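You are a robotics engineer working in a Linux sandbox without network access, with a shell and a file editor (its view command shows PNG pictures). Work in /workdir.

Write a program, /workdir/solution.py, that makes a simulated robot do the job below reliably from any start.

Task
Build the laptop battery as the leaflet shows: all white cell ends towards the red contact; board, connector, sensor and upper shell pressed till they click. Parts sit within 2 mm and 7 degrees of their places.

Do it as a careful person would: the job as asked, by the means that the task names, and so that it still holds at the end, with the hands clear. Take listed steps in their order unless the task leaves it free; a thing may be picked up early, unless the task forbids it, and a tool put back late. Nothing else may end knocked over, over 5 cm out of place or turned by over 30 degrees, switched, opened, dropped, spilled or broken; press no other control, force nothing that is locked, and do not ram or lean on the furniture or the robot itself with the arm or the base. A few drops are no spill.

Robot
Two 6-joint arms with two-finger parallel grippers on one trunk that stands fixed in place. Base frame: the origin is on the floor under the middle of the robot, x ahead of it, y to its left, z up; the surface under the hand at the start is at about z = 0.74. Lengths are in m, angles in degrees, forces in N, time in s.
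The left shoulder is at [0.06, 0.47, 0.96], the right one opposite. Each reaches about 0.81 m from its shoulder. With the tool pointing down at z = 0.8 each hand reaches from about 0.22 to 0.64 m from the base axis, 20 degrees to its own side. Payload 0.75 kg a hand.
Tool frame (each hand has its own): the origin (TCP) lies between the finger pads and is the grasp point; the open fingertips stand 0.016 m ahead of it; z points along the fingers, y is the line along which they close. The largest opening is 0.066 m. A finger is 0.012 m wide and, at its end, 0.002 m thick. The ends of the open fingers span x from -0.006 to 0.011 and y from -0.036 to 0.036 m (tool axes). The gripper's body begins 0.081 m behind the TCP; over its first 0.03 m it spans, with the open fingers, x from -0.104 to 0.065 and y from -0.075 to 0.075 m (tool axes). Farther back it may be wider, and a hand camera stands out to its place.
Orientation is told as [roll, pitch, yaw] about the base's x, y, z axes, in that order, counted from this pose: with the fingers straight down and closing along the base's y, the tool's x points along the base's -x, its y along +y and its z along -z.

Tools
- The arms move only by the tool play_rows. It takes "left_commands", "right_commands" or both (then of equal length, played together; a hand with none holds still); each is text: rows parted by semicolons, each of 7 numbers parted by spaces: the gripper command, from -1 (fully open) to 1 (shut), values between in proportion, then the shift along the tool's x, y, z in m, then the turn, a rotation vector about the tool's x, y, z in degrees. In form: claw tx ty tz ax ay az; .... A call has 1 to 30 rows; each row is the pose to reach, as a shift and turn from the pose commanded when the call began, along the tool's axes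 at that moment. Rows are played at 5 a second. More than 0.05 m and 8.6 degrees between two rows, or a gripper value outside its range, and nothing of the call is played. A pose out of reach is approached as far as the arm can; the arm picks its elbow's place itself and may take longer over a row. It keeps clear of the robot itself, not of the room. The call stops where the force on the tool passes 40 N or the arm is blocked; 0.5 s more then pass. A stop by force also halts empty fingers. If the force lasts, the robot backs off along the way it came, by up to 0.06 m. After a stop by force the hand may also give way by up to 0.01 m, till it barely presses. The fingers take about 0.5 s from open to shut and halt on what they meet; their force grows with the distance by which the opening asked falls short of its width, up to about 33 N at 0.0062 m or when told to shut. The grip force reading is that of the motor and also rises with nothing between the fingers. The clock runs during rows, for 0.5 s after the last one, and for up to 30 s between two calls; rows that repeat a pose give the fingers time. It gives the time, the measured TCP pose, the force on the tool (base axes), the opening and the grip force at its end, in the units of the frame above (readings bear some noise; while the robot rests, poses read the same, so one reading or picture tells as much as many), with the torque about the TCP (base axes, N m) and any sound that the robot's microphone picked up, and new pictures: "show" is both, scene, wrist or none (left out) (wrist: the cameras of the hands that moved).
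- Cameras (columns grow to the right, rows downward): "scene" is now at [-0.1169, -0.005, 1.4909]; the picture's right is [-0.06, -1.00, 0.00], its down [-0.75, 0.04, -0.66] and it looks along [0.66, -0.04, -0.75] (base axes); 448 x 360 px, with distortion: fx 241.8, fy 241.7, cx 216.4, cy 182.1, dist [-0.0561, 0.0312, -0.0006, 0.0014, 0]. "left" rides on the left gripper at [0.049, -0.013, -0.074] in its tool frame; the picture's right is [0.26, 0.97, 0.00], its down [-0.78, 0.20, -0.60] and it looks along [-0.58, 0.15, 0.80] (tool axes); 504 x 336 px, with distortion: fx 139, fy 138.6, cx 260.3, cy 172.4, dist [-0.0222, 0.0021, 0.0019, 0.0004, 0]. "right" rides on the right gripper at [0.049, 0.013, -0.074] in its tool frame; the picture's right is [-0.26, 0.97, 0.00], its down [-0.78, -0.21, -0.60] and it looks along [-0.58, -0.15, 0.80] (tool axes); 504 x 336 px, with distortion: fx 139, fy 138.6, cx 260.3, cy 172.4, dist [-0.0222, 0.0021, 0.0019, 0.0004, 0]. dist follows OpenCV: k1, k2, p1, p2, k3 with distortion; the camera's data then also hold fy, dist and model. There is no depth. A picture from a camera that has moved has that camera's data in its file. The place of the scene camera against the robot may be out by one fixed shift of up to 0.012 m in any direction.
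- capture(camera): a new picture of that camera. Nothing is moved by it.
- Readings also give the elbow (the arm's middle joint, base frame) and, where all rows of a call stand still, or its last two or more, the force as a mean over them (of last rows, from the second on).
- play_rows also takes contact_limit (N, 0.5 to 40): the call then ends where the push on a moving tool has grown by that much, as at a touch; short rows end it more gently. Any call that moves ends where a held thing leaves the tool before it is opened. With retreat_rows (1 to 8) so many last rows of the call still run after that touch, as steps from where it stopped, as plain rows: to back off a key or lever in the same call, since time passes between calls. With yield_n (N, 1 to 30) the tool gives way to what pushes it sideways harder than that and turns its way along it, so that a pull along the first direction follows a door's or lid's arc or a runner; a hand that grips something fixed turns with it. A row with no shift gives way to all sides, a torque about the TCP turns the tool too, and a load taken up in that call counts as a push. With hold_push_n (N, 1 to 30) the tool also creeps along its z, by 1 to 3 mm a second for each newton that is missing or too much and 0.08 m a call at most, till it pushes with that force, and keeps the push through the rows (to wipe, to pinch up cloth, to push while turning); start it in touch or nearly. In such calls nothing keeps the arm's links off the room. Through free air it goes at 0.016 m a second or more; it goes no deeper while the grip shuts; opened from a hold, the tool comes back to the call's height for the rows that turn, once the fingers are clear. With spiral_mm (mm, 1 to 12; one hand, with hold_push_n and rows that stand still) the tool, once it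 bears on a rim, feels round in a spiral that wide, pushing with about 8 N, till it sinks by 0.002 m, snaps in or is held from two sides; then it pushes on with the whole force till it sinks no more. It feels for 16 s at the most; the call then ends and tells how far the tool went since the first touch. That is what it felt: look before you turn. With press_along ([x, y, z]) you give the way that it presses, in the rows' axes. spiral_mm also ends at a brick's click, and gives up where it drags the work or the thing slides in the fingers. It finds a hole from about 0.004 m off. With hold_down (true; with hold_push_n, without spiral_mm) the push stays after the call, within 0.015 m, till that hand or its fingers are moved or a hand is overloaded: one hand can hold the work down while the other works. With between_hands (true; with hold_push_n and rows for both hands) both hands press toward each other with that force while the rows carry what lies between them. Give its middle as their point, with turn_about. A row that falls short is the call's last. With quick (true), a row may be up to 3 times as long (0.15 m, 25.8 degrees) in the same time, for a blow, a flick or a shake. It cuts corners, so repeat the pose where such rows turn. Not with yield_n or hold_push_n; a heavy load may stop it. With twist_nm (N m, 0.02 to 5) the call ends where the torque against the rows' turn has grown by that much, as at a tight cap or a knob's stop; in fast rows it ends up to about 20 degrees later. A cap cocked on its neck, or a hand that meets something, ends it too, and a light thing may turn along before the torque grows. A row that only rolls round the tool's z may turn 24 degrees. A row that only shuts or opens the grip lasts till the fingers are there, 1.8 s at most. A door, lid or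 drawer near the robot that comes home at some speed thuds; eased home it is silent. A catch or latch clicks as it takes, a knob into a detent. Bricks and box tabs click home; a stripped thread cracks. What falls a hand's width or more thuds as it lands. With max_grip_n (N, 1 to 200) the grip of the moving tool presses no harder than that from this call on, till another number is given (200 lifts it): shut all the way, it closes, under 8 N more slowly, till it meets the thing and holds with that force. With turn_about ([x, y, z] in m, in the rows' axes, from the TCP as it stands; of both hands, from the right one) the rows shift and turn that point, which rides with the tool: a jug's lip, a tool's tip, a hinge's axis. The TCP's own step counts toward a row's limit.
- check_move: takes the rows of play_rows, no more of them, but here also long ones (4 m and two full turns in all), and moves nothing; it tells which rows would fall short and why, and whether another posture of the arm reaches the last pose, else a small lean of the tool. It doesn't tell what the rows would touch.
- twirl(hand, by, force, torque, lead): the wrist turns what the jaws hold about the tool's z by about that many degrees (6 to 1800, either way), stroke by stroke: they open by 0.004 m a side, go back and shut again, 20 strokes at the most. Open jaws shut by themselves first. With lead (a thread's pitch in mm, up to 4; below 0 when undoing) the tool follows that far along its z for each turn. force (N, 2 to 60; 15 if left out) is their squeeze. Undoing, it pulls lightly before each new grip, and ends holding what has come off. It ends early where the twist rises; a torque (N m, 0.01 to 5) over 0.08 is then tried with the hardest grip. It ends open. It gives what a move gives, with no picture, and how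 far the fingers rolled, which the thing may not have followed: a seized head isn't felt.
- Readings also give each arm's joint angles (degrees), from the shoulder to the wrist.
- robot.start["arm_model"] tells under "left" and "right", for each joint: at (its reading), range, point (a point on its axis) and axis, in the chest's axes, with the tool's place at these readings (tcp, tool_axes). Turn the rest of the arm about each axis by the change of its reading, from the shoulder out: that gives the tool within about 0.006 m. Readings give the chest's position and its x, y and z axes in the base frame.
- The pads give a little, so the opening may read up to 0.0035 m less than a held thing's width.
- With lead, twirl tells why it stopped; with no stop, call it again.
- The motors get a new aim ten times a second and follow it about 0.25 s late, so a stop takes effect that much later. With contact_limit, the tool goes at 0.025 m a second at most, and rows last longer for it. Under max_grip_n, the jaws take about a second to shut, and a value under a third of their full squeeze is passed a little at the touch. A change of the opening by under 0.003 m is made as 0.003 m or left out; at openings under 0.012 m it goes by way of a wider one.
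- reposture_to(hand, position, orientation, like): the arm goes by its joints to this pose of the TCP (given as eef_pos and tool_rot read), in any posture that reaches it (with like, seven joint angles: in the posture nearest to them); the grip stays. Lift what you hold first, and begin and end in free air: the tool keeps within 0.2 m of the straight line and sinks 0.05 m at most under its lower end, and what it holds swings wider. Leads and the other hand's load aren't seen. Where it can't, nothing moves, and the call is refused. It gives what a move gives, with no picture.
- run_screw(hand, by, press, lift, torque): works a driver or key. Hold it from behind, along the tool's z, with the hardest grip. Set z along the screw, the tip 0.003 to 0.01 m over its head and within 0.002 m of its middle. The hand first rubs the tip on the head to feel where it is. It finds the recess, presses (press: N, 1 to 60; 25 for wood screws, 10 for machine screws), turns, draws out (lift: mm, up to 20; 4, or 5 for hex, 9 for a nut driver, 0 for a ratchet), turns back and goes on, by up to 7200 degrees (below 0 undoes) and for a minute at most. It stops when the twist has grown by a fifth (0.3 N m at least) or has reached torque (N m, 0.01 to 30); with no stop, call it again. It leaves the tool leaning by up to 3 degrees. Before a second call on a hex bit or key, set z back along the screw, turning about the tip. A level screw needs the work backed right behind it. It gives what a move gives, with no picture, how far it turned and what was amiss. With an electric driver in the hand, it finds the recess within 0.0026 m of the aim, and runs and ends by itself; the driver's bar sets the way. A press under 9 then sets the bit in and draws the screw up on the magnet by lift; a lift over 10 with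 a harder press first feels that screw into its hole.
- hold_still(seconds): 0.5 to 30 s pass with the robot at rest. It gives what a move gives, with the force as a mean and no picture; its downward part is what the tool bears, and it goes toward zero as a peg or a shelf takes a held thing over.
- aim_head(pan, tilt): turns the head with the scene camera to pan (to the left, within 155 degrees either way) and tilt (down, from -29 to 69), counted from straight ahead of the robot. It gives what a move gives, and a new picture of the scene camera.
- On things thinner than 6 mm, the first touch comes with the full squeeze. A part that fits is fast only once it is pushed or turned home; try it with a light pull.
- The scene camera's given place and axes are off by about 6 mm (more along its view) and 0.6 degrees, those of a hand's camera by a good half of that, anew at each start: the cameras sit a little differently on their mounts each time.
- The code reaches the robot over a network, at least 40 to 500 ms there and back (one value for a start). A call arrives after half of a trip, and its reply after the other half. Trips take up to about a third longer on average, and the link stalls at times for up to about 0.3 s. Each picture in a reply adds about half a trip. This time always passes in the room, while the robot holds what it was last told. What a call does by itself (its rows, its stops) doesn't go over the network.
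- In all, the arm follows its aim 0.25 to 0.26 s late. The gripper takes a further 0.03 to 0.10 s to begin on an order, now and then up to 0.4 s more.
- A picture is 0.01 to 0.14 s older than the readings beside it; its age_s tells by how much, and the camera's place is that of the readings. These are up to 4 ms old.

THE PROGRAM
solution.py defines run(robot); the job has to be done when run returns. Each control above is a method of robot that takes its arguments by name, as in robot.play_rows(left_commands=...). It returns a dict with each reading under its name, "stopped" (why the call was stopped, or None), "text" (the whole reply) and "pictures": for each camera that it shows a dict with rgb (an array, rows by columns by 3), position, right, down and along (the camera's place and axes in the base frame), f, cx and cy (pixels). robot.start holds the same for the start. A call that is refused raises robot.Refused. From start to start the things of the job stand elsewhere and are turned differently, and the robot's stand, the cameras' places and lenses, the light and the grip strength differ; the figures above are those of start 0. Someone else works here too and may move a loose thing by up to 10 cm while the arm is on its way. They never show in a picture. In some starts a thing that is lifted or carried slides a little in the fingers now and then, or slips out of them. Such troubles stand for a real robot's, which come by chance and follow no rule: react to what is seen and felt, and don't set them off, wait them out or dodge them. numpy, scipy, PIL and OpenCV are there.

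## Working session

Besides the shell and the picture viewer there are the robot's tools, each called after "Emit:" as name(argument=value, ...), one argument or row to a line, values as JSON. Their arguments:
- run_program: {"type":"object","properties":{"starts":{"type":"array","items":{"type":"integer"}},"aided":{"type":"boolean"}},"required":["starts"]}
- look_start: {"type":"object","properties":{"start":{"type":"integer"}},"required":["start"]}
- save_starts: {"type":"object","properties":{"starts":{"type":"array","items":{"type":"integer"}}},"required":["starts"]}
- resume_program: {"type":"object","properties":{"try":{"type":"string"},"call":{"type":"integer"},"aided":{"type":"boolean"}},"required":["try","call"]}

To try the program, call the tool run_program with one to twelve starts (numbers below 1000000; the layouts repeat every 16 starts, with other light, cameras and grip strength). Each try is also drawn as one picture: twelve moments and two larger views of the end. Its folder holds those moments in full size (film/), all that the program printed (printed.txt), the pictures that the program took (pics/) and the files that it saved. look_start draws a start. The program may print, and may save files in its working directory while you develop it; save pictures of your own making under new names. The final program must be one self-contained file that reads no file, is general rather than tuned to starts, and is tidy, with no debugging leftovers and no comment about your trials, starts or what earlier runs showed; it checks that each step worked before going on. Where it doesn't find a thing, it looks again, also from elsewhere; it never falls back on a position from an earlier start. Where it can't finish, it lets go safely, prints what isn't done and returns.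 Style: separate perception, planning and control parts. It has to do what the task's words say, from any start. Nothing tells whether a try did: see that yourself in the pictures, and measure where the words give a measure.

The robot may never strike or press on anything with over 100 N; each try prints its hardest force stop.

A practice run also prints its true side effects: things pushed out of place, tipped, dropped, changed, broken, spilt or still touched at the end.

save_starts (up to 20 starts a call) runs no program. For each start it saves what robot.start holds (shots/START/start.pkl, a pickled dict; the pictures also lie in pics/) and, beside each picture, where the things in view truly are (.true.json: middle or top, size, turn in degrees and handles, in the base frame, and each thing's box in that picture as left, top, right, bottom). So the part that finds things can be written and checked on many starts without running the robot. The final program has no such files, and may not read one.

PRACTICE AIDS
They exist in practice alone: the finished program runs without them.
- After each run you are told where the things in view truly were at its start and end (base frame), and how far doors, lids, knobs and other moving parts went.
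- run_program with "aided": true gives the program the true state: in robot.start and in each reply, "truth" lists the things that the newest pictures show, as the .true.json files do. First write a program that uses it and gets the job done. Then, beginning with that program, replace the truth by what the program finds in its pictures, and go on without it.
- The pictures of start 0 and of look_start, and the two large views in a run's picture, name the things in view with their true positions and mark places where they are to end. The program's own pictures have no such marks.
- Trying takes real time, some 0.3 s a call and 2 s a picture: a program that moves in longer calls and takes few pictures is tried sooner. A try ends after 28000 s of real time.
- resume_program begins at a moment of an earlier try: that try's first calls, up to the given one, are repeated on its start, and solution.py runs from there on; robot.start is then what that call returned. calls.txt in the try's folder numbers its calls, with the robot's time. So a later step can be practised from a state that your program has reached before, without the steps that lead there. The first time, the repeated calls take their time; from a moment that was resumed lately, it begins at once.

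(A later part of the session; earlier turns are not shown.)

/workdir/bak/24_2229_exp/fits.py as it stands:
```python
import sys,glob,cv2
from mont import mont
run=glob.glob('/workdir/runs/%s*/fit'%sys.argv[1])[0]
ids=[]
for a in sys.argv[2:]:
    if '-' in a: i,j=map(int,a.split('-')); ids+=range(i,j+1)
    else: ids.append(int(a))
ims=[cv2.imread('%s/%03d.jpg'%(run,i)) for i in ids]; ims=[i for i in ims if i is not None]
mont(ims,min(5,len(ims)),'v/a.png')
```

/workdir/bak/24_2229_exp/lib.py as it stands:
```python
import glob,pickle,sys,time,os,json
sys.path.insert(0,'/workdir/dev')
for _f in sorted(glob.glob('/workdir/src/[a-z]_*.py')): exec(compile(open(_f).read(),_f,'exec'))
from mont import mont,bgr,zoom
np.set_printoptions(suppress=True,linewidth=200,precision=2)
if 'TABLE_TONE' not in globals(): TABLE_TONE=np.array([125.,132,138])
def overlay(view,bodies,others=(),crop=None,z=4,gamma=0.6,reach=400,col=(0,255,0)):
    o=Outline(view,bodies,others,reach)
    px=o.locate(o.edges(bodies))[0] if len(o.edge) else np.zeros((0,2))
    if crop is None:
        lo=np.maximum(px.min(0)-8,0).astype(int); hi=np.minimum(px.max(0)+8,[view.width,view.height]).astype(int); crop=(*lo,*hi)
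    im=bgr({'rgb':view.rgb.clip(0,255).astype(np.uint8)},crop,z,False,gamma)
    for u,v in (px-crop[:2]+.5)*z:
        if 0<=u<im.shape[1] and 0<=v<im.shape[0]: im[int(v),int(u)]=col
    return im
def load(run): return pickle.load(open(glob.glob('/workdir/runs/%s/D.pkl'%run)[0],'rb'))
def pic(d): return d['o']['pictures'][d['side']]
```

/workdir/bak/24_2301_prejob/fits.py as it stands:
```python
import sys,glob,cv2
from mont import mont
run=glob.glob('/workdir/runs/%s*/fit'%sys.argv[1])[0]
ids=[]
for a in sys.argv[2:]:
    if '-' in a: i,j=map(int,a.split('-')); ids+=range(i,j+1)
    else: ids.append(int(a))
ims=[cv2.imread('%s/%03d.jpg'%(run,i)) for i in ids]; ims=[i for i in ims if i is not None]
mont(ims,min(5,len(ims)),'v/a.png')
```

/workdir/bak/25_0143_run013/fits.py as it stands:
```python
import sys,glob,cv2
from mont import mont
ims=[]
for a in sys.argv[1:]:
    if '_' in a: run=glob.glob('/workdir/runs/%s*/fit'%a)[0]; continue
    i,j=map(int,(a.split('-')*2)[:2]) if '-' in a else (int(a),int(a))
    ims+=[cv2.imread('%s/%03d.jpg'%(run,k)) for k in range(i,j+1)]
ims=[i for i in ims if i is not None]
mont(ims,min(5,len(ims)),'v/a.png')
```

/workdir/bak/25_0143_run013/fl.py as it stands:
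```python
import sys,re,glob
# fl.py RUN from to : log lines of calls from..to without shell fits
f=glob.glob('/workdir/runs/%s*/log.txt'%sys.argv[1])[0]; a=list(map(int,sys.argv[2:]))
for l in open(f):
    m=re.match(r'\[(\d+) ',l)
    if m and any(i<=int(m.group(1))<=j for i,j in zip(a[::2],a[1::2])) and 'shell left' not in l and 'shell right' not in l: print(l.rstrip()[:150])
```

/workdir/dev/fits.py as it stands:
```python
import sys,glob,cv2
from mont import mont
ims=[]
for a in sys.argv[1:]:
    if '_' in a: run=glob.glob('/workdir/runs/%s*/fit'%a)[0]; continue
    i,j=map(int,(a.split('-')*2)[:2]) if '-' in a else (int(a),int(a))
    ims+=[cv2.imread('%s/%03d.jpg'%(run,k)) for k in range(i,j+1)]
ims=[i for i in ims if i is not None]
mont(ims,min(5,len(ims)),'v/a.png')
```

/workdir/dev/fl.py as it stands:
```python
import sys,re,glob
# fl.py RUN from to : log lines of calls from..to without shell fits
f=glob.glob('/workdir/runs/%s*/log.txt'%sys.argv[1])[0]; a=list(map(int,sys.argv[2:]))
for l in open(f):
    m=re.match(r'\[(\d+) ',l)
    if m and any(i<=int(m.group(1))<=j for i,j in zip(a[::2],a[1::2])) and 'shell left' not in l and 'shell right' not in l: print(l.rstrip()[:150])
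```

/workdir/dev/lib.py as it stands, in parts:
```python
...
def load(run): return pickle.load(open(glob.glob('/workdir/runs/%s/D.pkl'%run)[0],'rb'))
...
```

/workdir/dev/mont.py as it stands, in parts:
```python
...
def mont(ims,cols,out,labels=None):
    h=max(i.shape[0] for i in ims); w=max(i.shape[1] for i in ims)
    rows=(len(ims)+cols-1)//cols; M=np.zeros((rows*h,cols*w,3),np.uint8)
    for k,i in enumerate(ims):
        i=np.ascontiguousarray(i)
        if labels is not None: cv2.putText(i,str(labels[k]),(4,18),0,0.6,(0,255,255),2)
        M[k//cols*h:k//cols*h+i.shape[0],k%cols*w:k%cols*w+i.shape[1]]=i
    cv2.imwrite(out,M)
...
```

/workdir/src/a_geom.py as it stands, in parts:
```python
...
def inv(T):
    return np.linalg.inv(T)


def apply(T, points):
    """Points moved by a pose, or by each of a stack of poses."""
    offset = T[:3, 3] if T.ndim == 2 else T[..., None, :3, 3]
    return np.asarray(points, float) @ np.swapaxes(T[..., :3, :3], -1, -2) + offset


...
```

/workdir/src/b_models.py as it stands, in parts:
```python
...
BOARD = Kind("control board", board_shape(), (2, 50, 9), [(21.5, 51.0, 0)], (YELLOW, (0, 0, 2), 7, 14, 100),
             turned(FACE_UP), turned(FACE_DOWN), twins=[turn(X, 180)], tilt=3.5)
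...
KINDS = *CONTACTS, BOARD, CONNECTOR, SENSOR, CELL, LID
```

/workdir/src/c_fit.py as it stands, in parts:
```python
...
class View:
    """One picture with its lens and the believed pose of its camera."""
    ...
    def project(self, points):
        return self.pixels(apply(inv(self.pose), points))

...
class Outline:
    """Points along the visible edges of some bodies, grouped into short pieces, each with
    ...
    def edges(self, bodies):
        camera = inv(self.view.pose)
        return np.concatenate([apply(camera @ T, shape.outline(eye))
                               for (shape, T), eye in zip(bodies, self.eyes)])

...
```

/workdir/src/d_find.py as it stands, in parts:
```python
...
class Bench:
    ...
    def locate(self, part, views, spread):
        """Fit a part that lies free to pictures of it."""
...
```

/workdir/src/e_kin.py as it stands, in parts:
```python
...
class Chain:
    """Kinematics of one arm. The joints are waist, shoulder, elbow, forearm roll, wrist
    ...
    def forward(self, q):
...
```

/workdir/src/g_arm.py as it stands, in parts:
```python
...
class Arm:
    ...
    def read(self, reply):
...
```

```bash
cd /workdir && python3 dev/fl.py 014_start35 178 204;  python3 dev/fl.py 014_start34 142 160 243 268;  python3 dev/fl.py 014_start36 442 472
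```

```text
[178 383]  fit 79 lying plus contact agr 0.33 len 181 [-0.0 -0.2 -0.0 0.1 0.1 -0.4] share 0.43 [0.0]
[178 383]    truth lying err [0.4 -0.2 1.0] tool [0.4 0.2 -1.0] start off 1.1 tilt 0
[178 383] review plus contact [-0.4 0.0 1.0 -0.1 -0.0 1.0] False True
[178 383] === STEP 4 control board cpu 64
[178 383] plan control board inf None [622.0 -112.5 742.0]
[179 387]  fit 80 lying control board agr 0.41 len 724 [6.9 -2.4 2.2 -1.3 0.0 2.6] share 0.71 [0.0 -721.2]
[179 387]    truth lying err [0.9 1.1 1.2] tool [1.2 -1.3 -0.5] start off 7.0 tilt 93
[189 402]  fit 81 lying control board agr 0.18 len 398 [-11.0 -2.0 8.2 3.0 3.1 3.2] share -3.20 [0.0]
[189 402]    truth lying err [-88.9 -22.3 9.4] tool [-79.9 13.2 -43.9] start off 80.5 tilt 93 UNSEEN
[189 402] TROUBLE the control board is not where it was seen
[203 438] found control board (0.8,624,-115) (0.02,609,-62) (-0.49,639,-164) (-0.73,594,-81) (-1,592,-122) (-1,595,-152)
[203 438] plan control board inf None [624.5 -115.0 742.0]
[204 446]  fit 82 lying control board agr 0.37 len 739 [3.6 -0.6 2.7 -1.4 -8.2 1.7] share 0.74 [0.0 -692.4]
[204 446]    truth lying err [0.1 0.4 1.7] tool [-0.7 -0.6 -1.4] start off 3.8 tilt 93
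[142 315]  fit 63 lying plus contact agr 0.28 len 221 [0.1 0.5 -0.2 -0.5 0.0 -0.1] share 0.58 [0.0]
[142 315]    truth lying err [-0.5 0.5 0.9] tool [0.8 0.5 -0.7] start off 1.2 tilt 0
[142 315] review plus contact [0.4 -0.1 0.8 0.5 -0.1 0.8] False True
[142 315] === STEP 4 control board cpu 52
[142 315] plan control board 12.3 (right,False) (left,True) (right,True) [518.3 -401.0 742.0]
[143 322]  fit 64 lying control board agr 0.35 len 495 [1.6 2.5 2.6 -0.1 2.9 -0.2] share 0.71 [0.0 -348.1]
[143 322]    truth lying err [-1.2 3.5 1.6] tool [2.3 0.7 -3.2] start off 3.1 tilt 93
[150 333]  fit 65 lying control board agr 0.05 len 577 [-6.8 16.9 -3.6 -3.7 5.7 -13.2] share -6.02 [0.0]
[150 333]    truth lying err [-11.0 85.1 -1.9] tool [62.3 41.8 -41.7] start off 68.4 tilt 93 UNSEEN
[150 333] TROUBLE the control board is not where it was seen
[157 350] found control board (0.86,521,-399) (-0.3,503,-350) (-0.4,528,-352) (-0.58,570,-410) (-0.59,541,-448) (-1,480,-365)
[157 350] plan control board 12.0 (right,False) (left,True) (right,True) [520.9 -398.7 742.0]
[158 359]  fit 66 lying control board agr 0.36 len 494 [0.5 0.2 2.6 -1.5 4.3 -1.1] share 0.74 [0.0 -340.5]
[158 359]    truth lying err [-1.7 3.5 1.6] tool [2.7 0.3 -3.2] start off 4.1 tilt 93
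[243 536]  fit 82 held control board agr 0.22 len 694 [-0.1 -0.3 0.5 1.1 -0.2 -0.3] share -0.01 [0.0]
[243 536]    truth held err [0.0 0.2 -1.4] tool [0.1 0.1 1.4] start off 1.0 tilt 2 UNSEEN
[243 536] plan control board 0.7 (right,False) [295.0 20.2 773.6]
[244 539]  fit 84 held control board agr 0.18 len 692 [-0.0 -0.1 0.7 -0.1 -0.6 -0.2] share -0.18 [0.0]
[244 539]    truth held err [-0.3 0.9 -3.1] tool [-0.2 0.2 3.2] start off 2.5 tilt 1 UNSEEN
[245 541]  fit 86 held control board agr 0.17 len 692 [0.0 -0.1 0.1 -0.3 0.0 -0.0] share -0.22 [0.0]
[245 541]    truth held err [0.3 0.1 -3.0] tool [0.6 -0.4 3.0] start off 3.0 tilt 2 UNSEEN
[246 543] hover toe 13.1 heel 18.9 back 2.2 across 0.2
[247 545] dip toe 2.8 heel 9.3 back 3.9 across -1.0 wanted 1.5
[248 546] slide toe 2.6 heel 8.0 back -3.5 across 1.9
[249 547] heel toe 1.8 heel 4.3 back -1.9 across 1.7
[250 549] level toe 1.5 heel 1.5 back -1.2 across 1.6
[251 550]  fit 88 held control board agr 0.20 len 647 [0.2 0.0 0.2 0.4 -0.8 0.2] share -0.06 [0.0]
[251 550]    truth held err [-0.3 0.8 -2.9] tool [-0.3 0.3 3.0] start off 2.8 tilt 5 UNSEEN
[251 550] down toe 0.4 heel 1.6 back -1.1 across 1.1
[252 552] press 6 reads 17 [-0.2 -0.4 0.1]
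[253 553] press 8 reads 13 [-0.3 -0.3 0.2]
[254 554] press 10 reads 23 [-0.4 -0.4 0.2]
[255 555] press 12 reads 16 [-0.6 -0.3 -0.2]
[256 556] press 14 reads 18 [-0.9 -0.4 -0.3]
[257 557] press 16 reads 21 [-1.7 -0.7 -0.2]
[258 558] press 18 reads 23 [-1.7 -0.9 -0.3]
[259 559] press 20 reads 25 [-1.8 -0.9 -0.4]
[260 560] press 22 reads 25 [-2.0 -1.3 -0.8]
[261 561] press 24 reads 28 [-2.2 -1.9 -2.4]
[262 562] press 26 reads 28 [-2.1 -2.1 -2.4]
[266 569]  fit 90 lying control board agr 0.20 len 688 [0.5 -0.1 -1.0 0.1 0.7 0.4] share 0.15 [0.0]
[266 569]    truth lying err [1.0 3.9 -4.0] tool [-3.3 -1.0 4.5] start off 5.0 tilt 5 UNSEEN
[266 569]    REPAIRED
[266 569] review control board [-0.5 -4.0 4.0 -0.5 -4.0 4.0] False True
[266 569] plan control board 1.6 (right,False) [462.0 -27.0 755.0]
[267 571]  fit 91 lying control board agr 0.27 len 422 [0.1 0.7 -7.3 0.7 5.7 0.4] share 0.01 [0.0]
[267 571]    truth lying err [0.1 0.7 -7.3] tool [0.6 -0.1 7.3] start off 0.0 tilt 5 UNSEEN
[267 571]    REPAIRED
[267 571]  fit 92 lying bridge contact agr 0.54 len 232 [-0.5 -0.7 0.3 0.6 0.1 -0.1] share 0.16 [0.0]
[267 571]    truth lying err [-0.1 0.3 0.4] tool [-0.3 0.1 -0.3] start off 1.1 tilt 0
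[268 573]  fit 93 lying control board agr 0.22 len 1178 [0.5 0.3 -3.7 1.1 1.9 0.6] share -0.03 [0.0]
[268 573]    truth lying err [0.5 0.3 -3.7] tool [0.4 -0.5 3.7] start off 0.0 tilt 5 UNSEEN
[268 573]    REPAIRED
[442 1038]  fit 118 lying plus contact agr 0.22 len 236 [0.2 0.3 -0.3 -0.3 0.2 0.2] share 0.39 [0.0]
[442 1038]    truth lying err [0.6 -0.7 0.7] tool [0.6 0.8 -0.7] start off 1.5 tilt 0
[442 1038] review plus contact [0.3 -0.2 0.7 0.2 -0.2 0.7] False True
[442 1038] === STEP 4 control board cpu 104
[442 1038] plan control board 10.9 (right,False) (left,True) [484.2 -168.2 742.0]
[445 1050]  fit 119 lying control board agr 0.26 len 653 [-0.7 2.5 2.6 8.8 4.1 -4.3] share 0.19 [0.0 -512.2]
[445 1050]    truth lying err [-29.5 -10.7 1.6] tool [31.3 2.2 -1.7] start off 31.7 tilt 93 UNSEEN
[445 1050] TROUBLE the control board is not where it was seen
[457 1084] found control board (0.79,514,-156) (-0.65,466,-186) (-1,530,-185) (-1,495,-198) (-1,472,-132) (-1,542,-162)
[457 1084] plan control board 11.0 (right,False) (left,True) [514.4 -155.6 742.0]
[459 1092]  fit 120 lying control board agr 0.00 len 0 [0.0 0.0 0.0 0.0 0.0 0.0] share 0.00 [0.0 0.0]
[459 1092]    truth lying err [1.4 -0.6 -1.0] tool [-1.5 1.0 0.4] start off 1.8 tilt 93 UNSEEN
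[459 1092]    REPAIRED
[461 1097]  fit 121 lying control board agr 0.00 len 0 [0.0 0.0 0.0 0.0 0.0 0.0] share 0.00 [0.0 0.0]
[461 1097]    truth lying err [0.0 0.0 0.0] tool [0.0 0.0 0.0] start off 0.0 tilt 93 UNSEEN
[461 1097]    REPAIRED
[471 1131] at the grasp right [134.1 2.3 -187.5]
[471 1131] TROUBLE the fingers do not get to the control board
```

```bash
cd /workdir && dev/py dev/fits.py 014_start34 82 84 88 90 91 014_start35 80 82 014_start36 119 014_start40 60-75 && python3 dev/fl.py 014_start40 178 218 | grep -E "fit|truth" | cut -c1-130
```

```text
[178 397]  fit 74 lying plus contact agr 0.24 len 235 [-0.2 -0.2 -0.1 -0.1 -0.1 0.1] share 0.44 [0.0]
[178 397]    truth lying err [-0.8 -1.2 1.0] tool [0.7 -1.2 -1.0] start off 1.6 tilt 0
[180 407]  fit 75 lying control board agr 0.35 len 568 [0.4 -5.0 2.9 -4.5 -0.6 -0.7] share 0.76 [0.0 -526.0]
[180 407]    truth lying err [1.0 -1.0 1.9] tool [0.8 0.7 -2.1] start off 4.2 tilt 93
[181 409]  fit 76 lying control board agr 0.34 len 1215 [-0.2 -0.0 -0.1 -0.0 0.0 0.1] share 0.67 [0.0]
[181 409]    truth lying err [0.8 -1.0 1.9] tool [0.8 0.9 -1.9] start off 2.4 tilt 93
[186 417]  fit 77 held control board agr 0.37 len 628 [-1.3 -0.1 1.1 -1.9 -0.9 1.0] share 0.50 [0.0]
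[186 417]    truth held err [0.1 -0.8 0.0] tool [0.3 0.7 -0.0] start off 2.1 tilt 97
[187 421]  fit 78 held control board agr 0.32 len 620 [-0.2 0.0 0.3 -0.3 -0.3 0.0] share 0.76 [0.0]
[187 421]    truth held err [0.4 0.3 -0.6] tool [0.3 0.0 0.7] start off 0.7 tilt 62
[190 430]  fit 79 offered control board agr 0.35 len 852 [1.1 1.4 0.8 0.6 0.0 -0.0] share 0.46 [0.0]
[190 430]    truth offered err [0.5 0.7 0.2] tool [0.5 -0.3 -0.7] start off 1.1 tilt 62
[191 432]  fit 80 offered control board agr 0.29 len 1751 [-0.2 -0.4 -0.2 0.3 0.1 -0.3] share 0.36 [0.0]
[191 432]    truth offered err [0.4 -0.7 -0.0] tool [0.4 0.2 0.7] start off 0.6 tilt 62
[201 449]  fit 81 held control board agr 0.25 len 608 [0.1 0.3 -0.1 0.4 0.7 0.8] share 0.20 [0.0]
[201 449]    truth held err [-0.5 -0.1 -0.4] tool [-0.6 -0.1 0.2] start off 1.0 tilt 62
[202 453]  fit 83 held control board agr 0.21 len 604 [-0.3 -0.0 0.3 -0.5 -0.8 0.3] share -0.11 [0.0]
[202 453]    truth held err [-0.4 0.1 -1.0] tool [-0.4 0.4 0.9] start off 0.5 tilt 4 UNSEEN
[203 456]  fit 85 held control board agr 0.21 len 599 [0.1 -0.1 0.1 -0.5 0.2 0.1] share -0.14 [0.0]
[203 456]    truth held err [-0.5 -0.9 -0.9] tool [0.6 0.5 1.0] start off 1.2 tilt 4 UNSEEN
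[209 466]  fit 87 held control board agr 0.19 len 590 [0.2 -0.1 0.1 -0.2 0.7 0.7] share -0.15 [0.0]
[209 466]    truth held err [-0.6 -0.9 -0.9] tool [0.7 0.6 1.0] start off 1.3 tilt 0 UNSEEN
[218 478]  fit 89 lying control board agr 0.24 len 640 [-0.5 0.0 -0.5 -0.1 -0.2 -0.2] share 0.05 [0.0]
[218 478]    truth lying err [-1.0 0.0 0.6] tool [0.1 1.0 -0.6] start off 1.2 tilt 0 UNSEEN
```

View /workdir/v/a.png

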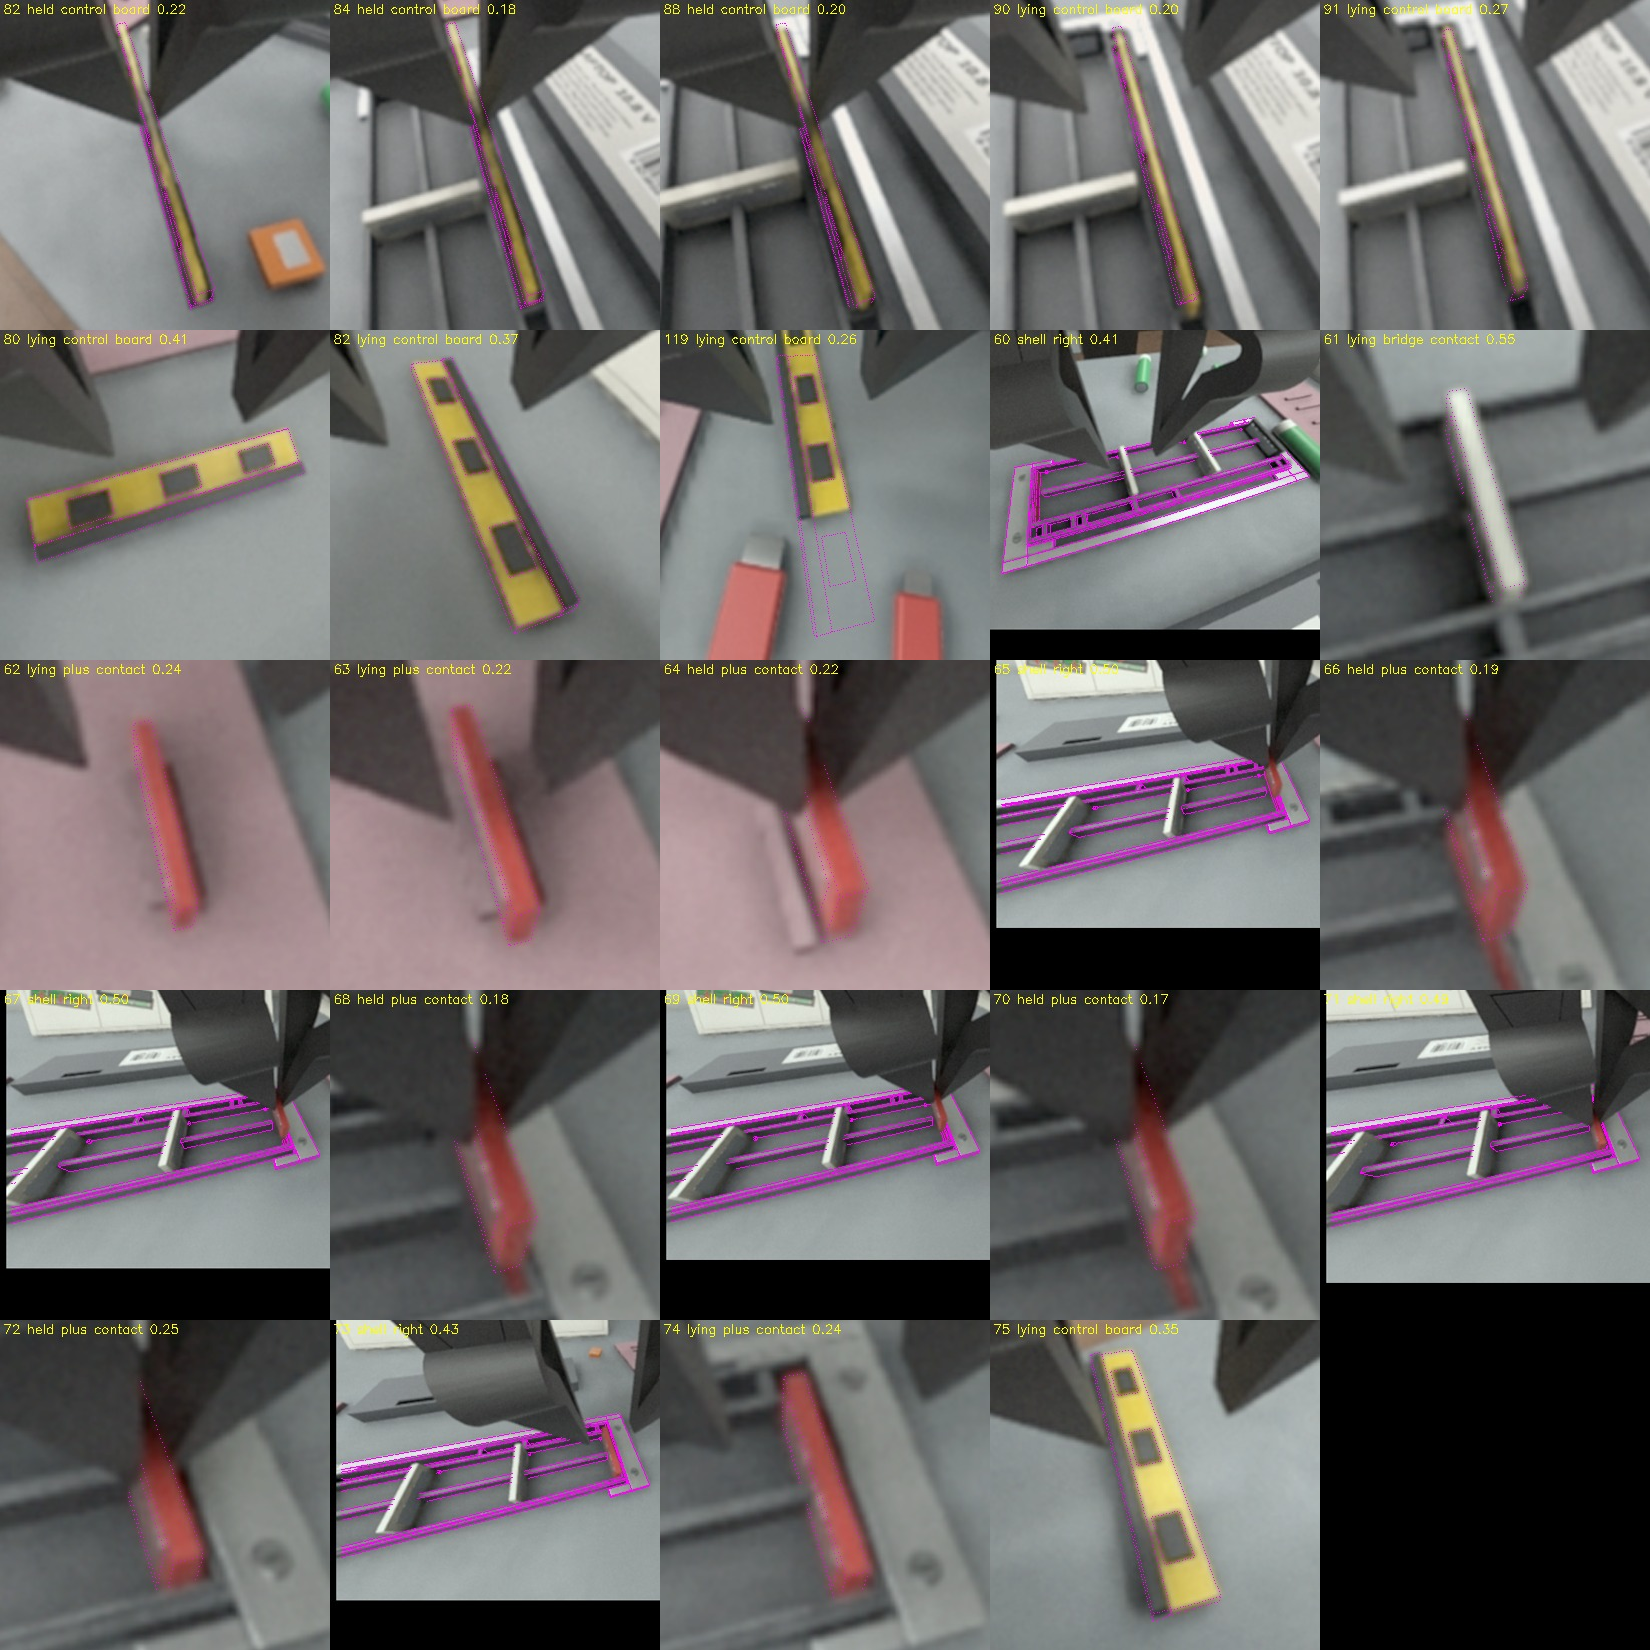

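```bash
cd /workdir && python3 - <<'EOF'
import json,glob
seen=set()
for f in sorted(glob.glob('shots/0/pics/*.true.json')):
    for t in json.load(open(f))['things']:
        if t['name'] not in seen: seen.add(t['name']); print({k:v for k,v in t.items() if k!='box'})
EOF
cat dev/mont.py; ls runs/014_start40 runs/014_start40/pics | head -20; cat > dev/cases.py <<'EOF'
from lib import *
def cases(run):
    out=[]
    for f in sorted(glob.glob('/workdir/runs/%s*/cases.pkl'%run)):
        for c in pickle.load(open(f,'rb')): c['dir']=os.path.dirname(f); c['name']=c['dir'].split('/')[-1][:3]+'_'+c['dir'].split('start')[-1]+':%d'%c['fit']; out.append(c)
    return out
def view_of(c,w):
    fs=glob.glob('%s/pics/%03d_%s.png'%(c['dir'],w['n'],w['side']))
    j=json.load(open(fs[0][:-4]+'.json')); j['rgb']=cv2.imread(fs[0])[:,:,::-1]
    v=View(j,w['gain']); v.pose,v.tool,v.gap,v.q=w['pose'],w['tool'],w['gap'],w['q']; return v
EOF
cat > dev/t.py <<'EOF'
from cases import *
C=cases('014'); print(len(C)); c=C[10]; print(c['name'],c['views'][0]['n'],c['views'][0]['side'],c['true']); print(sorted(os.listdir(c['dir']+'/pics'))[:90:2])
print(open(sorted(glob.glob(c['dir']+'/pics/*.json'))[20]).read()[:900])
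EOF
dev/py dev/t.py
```

```text
{'name': 'minus contact', 'centre': [0.356, -0.234, 0.755], 'size': [0.004, 0.04, 0.018], 'yaw': -92.0, 'tilt': 0, 'foot_top_z': [0.746, 0.764]}
{'name': 'bridge contact', 'centre': [0.354, -0.282, 0.755], 'size': [0.004, 0.04, 0.018], 'yaw': -92.0, 'tilt': 0, 'foot_top_z': [0.746, 0.764]}
{'name': 'plus contact', 'centre': [0.42, -0.285, 0.755], 'size': [0.004, 0.04, 0.018], 'yaw': -92.0, 'tilt': 0, 'foot_top_z': [0.746, 0.764]}
{'name': 'battery cell', 'centre': [0.295, 0.164, 0.749], 'size': [0.065, 0.018, 0.018], 'yaw': -115.0, 'tilt': 0, 'foot_top_z': [0.74, 0.758]}
{'name': 'control board', 'centre': [0.363, -0.311, 0.749], 'size': [0.1, 0.006, 0.018], 'yaw': -174.0, 'tilt': 93, 'foot_top_z': [0.745, 0.753]}
{'name': 'connector', 'centre': [0.298, -0.125, 0.743], 'size': [0.034, 0.006, 0.024], 'yaw': -122.0, 'tilt': 90, 'foot_top_z': [0.74, 0.746]}
{'name': 'heat sensor', 'centre': [0.658, -0.179, 0.743], 'size': [0.016, 0.006, 0.018], 'yaw': 39.0, 'tilt': 90, 'foot_top_z': [0.74, 0.746]}
{'name': 'upper battery shell', 'centre': [0.581, -0.06, 0.747], 'size': [0.224, 0.056, 0.015], 'yaw': -84.0, 'tilt': 0, 'foot_top_z': [0.74, 0.754]}
{'name': 'contact rest', 'centre': [0.447, -0.262, 0.745], 'size': [0.11, 0.25, 0.011], 'yaw': -92.0, 'tilt': 0, 'foot_top_z': [0.74, 0.751]}
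{'name': 'wide red plug', 'centre': [0.45, -0.36, 0.744], 'size': [0.017, 0.009, 0.043], 'yaw': -90.0, 'tilt': 90, 'foot_top_z': [0.74, 0.749]}
import sys,pickle,cv2,numpy as np
def mont(ims,cols,out,labels=None):
    h=max(i.shape[0] for i in ims); w=max(i.shape[1] for i in ims)
    rows=(len(ims)+cols-1)//cols; M=np.zeros((rows*h,cols*w,3),np.uint8)
    for k,i in enumerate(ims):
        i=np.ascontiguousarray(i)
        if labels is not None: cv2.putText(i,str(labels[k]),(4,18),0,0.6,(0,255,255),2)
        M[k//cols*h:k//cols*h+i.shape[0],k%cols*w:k%cols*w+i.shape[1]]=i
    cv2.imwrite(out,M)
def bgr(p,crop=None,z=1,flip=True,gamma=1):
    im=p['rgb'][:,:,::-1]
    if gamma!=1: im=((im/255.)**gamma*255).astype(np.uint8)
    if crop: im=im[crop[1]:crop[3],crop[0]:crop[2]]
    if flip: im=im[::-1,::-1]
    return cv2.resize(np.ascontiguousarray(im),None,fx=z,fy=z,interpolation=cv2.INTER_CUBIC)
def zoom(p,crop,z,gamma=0.6,grid=10):
    im=bgr(p,crop,z,False,gamma)
    for x in range((crop[0]//grid+1)*grid,crop[2],grid):
        X=int((x-crop[0]+.5)*z); cv2.line(im,(X,0),(X,6),(0,0,255),1); cv2.putText(im,str(x),(X-12,18),0,0.4,(0,0,255),1)
    for y in range((crop[1]//grid+1)*grid,crop[3],grid):
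        Y=int((y-crop[1]+.5)*z); cv2.line(im,(0,Y),(6,Y),(0,0,255),1); cv2.putText(im,str(y),(8,Y+4),0,0.4,(0,0,255),1)
    return im
runs/014_start40:
calls.pkl
calls.txt
cases.pkl
film
film.png
fit
log.txt
pics
printed.txt
solution.py
st

runs/014_start40/pics:
000_left.json
000_left.png
000_right.json
000_right.png
000_scene.json
000_scene.png
1061
014_34:28 66 right {'name': 'bridge contact', 'centre': [0.394, -0.294, 0.755], 'size': [0.004, 0.04, 0.018], 'yaw': -89.0, 'tilt': 0, 'foot_top_z': [0.746, 0.764], 'at': array([ 387., -278.,  755.])}
['000_left.json', '000_right.json', '000_scene.json', '006_scene.json', '007_left.json', '008_left.json', '009_left.json', '011_left.json', '014_left.json', '015_left.json', '018_left.json', '021_left.json', '023_left.json', '027_right.json', '028_right.json', '030_right.json', '031_right.json', '034_right.json', '035_right.json', '038_right.json', '041_right.json', '043_right.json', '048_right.json', '049_right.json', '054_right.json', '055_right.json', '056_right.json', '066_right.json', '072_right.json', '077_right.json', '082_right.json', '085_right.json', '086_right.json', '095_right.json', '097_right.json', '099_right.json', '106_right.json', '111_right.json', '117_right.json', '121_right.json', '122_right.json', '124_right.json', '128_right.json', '131_right.json', '132_right.json']
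{"position": [0.4227, -0.2557, 0.9016], "right": [0.3015, -0.9131, -0.2744], "down": [-0.9085, -0.3625, 0.208], "along": [-0.2893, 0.1866, -0.9388], "f": 139.0, "cx": 260.3, "cy": 172.4, "fy": 138.6, "dist": [-0.0222, 0.0021, 0.0019, 0.0004, 0], "model": "radial", "age_s": 0.029}
```

```bash
cd /workdir && cat > dev/t.py <<'EOF'
from cases import *
C=[c for c in cases('014') if KINDS[c['kind']] is BOARD]
ims=[];lab=[]
for c in C:
    if c['name'] in ('014_40:77','014_40:78','014_40:79','014_40:80','014_40:81','014_40:83','014_40:89','014_34:82'):
        v=view_of(c,c['views'][-1]); px=v.project(apply(c['T'],np.concatenate(BOARD.shape.corners)))
        lo,hi=px.min(0).clip(0),px.max(0).clip(max=(503,335)); m=(lo+hi)/2; h=min(max(hi-lo)/2+4,65)
        z=420/2/h; M=np.array([[-z,0,210+z*m[0]],[0,-z,210+z*m[1]]])
        im=cv2.warpAffine(v.rgb.clip(0,255).astype(np.uint8)[:,:,::-1],M,(420,420),flags=cv2.INTER_CUBIC)
        ims.append(((im/255.)**.6*255).astype(np.uint8)); lab.append(c['name'])
mont(ims,4,'v/a.png',lab)
EOF
dev/py dev/t.py
```

```text
Traceback (most recent call last):
  File "/workdir/dev/t.py", line 6, in <module>
    v=view_of(c,c['views'][-1]); px=v.project(apply(c['T'],np.concatenate(BOARD.shape.corners)))
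  File "/workdir/dev/cases.py", line 9, in view_of
    j=json.load(open(fs[0][:-4]+'.json')); j['rgb']=cv2.imread(fs[0])[:,:,::-1]
                     ~~^^^
IndexError: list index out of range
```

View /workdir/v/a.png

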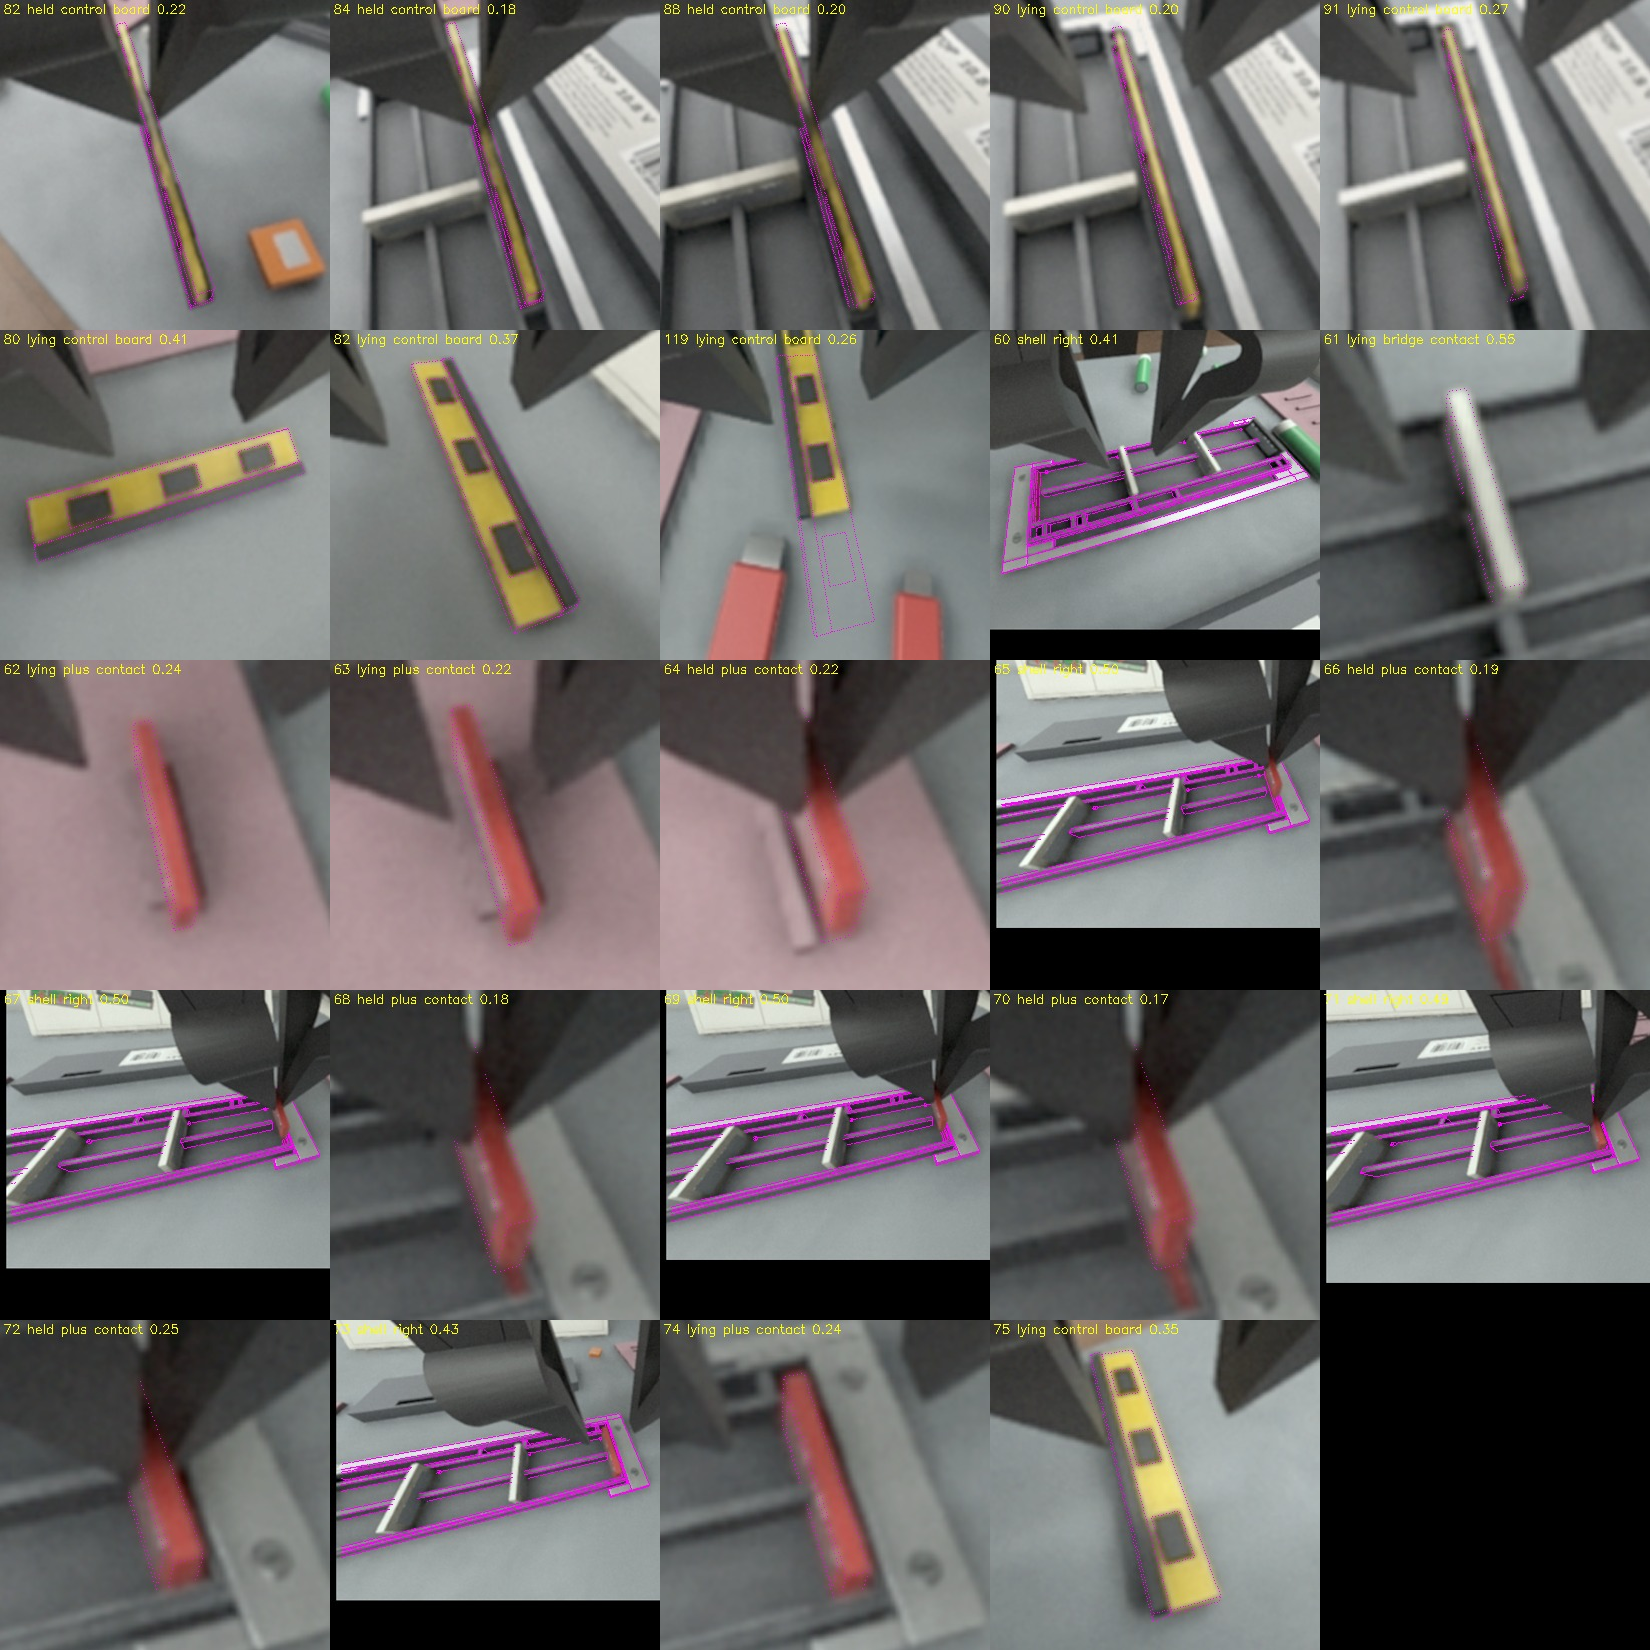

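```bash
cd /workdir && for r in runs/014_start3[4-7]; do ls $r/pics/*.png | wc -l; ls $r/pics | tail -1; done; ls runs/014_start40/pics/*.png | sed 's/.*\///; s/_.*//' | tr '\n' ' '; du -sh runs/014_start40/* ; df -h /workdir | tail -1
```

```text
108
378_right.png
169
562_right.png
162
596_right.png
137
527_right.png
000 000 000 006 007 008 009 011 014 015 018 019 021 025 026 028 029 032 033 036 039 041 044 046 056 059 066 070 071 077 080 081 090 095 097 098 103 106 107 110 117 124 130 135 137 138 143 145 146 157 165 170 176 180 182 184 189 190 191 198 205 210 212 213 218 220 223 224 235 236 237 244 253 255 257 261 263 265 266 275 276 278 279 289 290 291 295 308 312 317 330 334 338 349 359 371 372 384 386 396 407 418 430 436 446 458 140K	runs/014_start40/calls.pkl
12K	runs/014_start40/calls.txt
144K	runs/014_start40/cases.pkl
2.1M	runs/014_start40/film
1.2M	runs/014_start40/film.png
3.2M	runs/014_start40/fit
44K	runs/014_start40/log.txt
25M	runs/014_start40/pics
4.0K	runs/014_start40/printed.txt
116K	runs/014_start40/solution.py
1.1M	runs/014_start40/st
/dev/vda        252G  3.1G   79G   4% /
```

```bash
cd /workdir && cat > dev/cases.py <<'EOF'
from lib import *
def cases(run):
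    out=[]
    for f in sorted(glob.glob('/workdir/runs/%s*/cases.pkl'%run)):
        for c in pickle.load(open(f,'rb')): c['dir']=os.path.dirname(f); c['name']=c['dir'].split('/')[-1][:3]+'_'+c['dir'].split('start')[-1]+':%d'%c['fit']; out.append(c)
    return out
@functools.lru_cache(None)
def pics_of(d,side):
    fs=sorted(glob.glob('%s/pics/*_%s.json'%(d,side)),key=lambda f:int(os.path.basename(f).split('_')[0])); js=[json.load(open(f)) for f in fs]
    return fs,js,np.array([j['position'] for j in js])*1000
def view_of(c,w):
    fs,js,P=pics_of(c['dir'],w['side']); s=1 if w['side']=='left' else -1
    T=Chain([60,470*s,960]).forward(w['q']); p=apply(T,[49,-13*s,-74])
    n=np.array([int(os.path.basename(f).split('_')[0]) for f in fs])
    d=np.linalg.norm(P-p,axis=1); k=np.argmin(d+0.02*abs(n-w['n']*1.08)) if 'told' not in w else np.argmin(np.linalg.norm(P-w['told'],axis=1)+1e-4*abs(n-w['n']))
    j=dict(js[k]); j['rgb']=cv2.imread(fs[k][:-5]+'.png')[:,:,::-1]
    v=View(j,w['gain']); v.pose,v.tool,v.gap,v.q=w['pose'],w['tool'],w['gap'],w['q']; v.off=apply(inv(T),P[k]); v.file=fs[k]; v.side=w['side']; return v
def crop(v,T,kind,size=420,hmax=65,gamma=.6,flip=-1):
    px=v.project(apply(T,np.concatenate(kind.shape.corners)))
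    lo,hi=px.min(0).clip(0),px.max(0).clip(max=(503,335)); m=(lo+hi)/2; h=min(max(hi-lo)/2+6,hmax)
    z=size/2/h*flip; M=np.array([[z,0,size/2-z*m[0]],[0,z,size/2-z*m[1]]])
    im=cv2.warpAffine(v.rgb.clip(0,255).astype(np.uint8)[:,:,::-1],M,(size,size),flags=cv2.INTER_CUBIC)
    return ((im/255.)**gamma*255).astype(np.uint8),M
def draw(im,M,v,bodies,others=(),col=(255,0,255)):
    o=Outline(v,bodies,others,400)
    if len(o.edge):
        for u,w in o.locate(o.edges(bodies))[0]@M[:,:2].T+M[:,2]:
            if 0<=u<im.shape[1]-1 and 0<=w<im.shape[0]-1: im[int(w+.5),int(u+.5)]=col
    return im
EOF
cat > dev/t.py <<'EOF'
from cases import *
C=cases('014')
O=np.array([[*view_of(c,c['views'][-1]).off,c['views'][-1]['side']=='left'] for c in C[::6]])
for s in 0,1: print(np.percentile(O[O[:,3]==s],[0,10,50,90,100],0)[:,:3].T)
C=[c for c in C if KINDS[c['kind']] is BOARD]
ims=[];lab=[]
for c in C:
    if c['name'] in ('014_40:77','014_40:78','014_40:79','014_40:80','014_40:81','014_40:83','014_40:89','014_34:82'):
        v=view_of(c,c['views'][-1]); ims.append(crop(v,c['T'],BOARD)[0]); lab.append(c['name'])
mont(ims,4,'v/a.png',lab)
EOF
dev/py dev/t.py
```

```text
[[ 47.74  48.08  48.71  49.25  49.53]
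 [ 11.94  12.27  12.81  13.36  13.75]
 [-74.29 -74.15 -73.94 -73.68 -73.45]]
[[ 47.83  48.12  48.52  48.96  49.11]
 [-13.66 -13.42 -12.87 -12.37 -12.16]
 [-74.38 -73.99 -73.71 -73.45 -73.25]]
```

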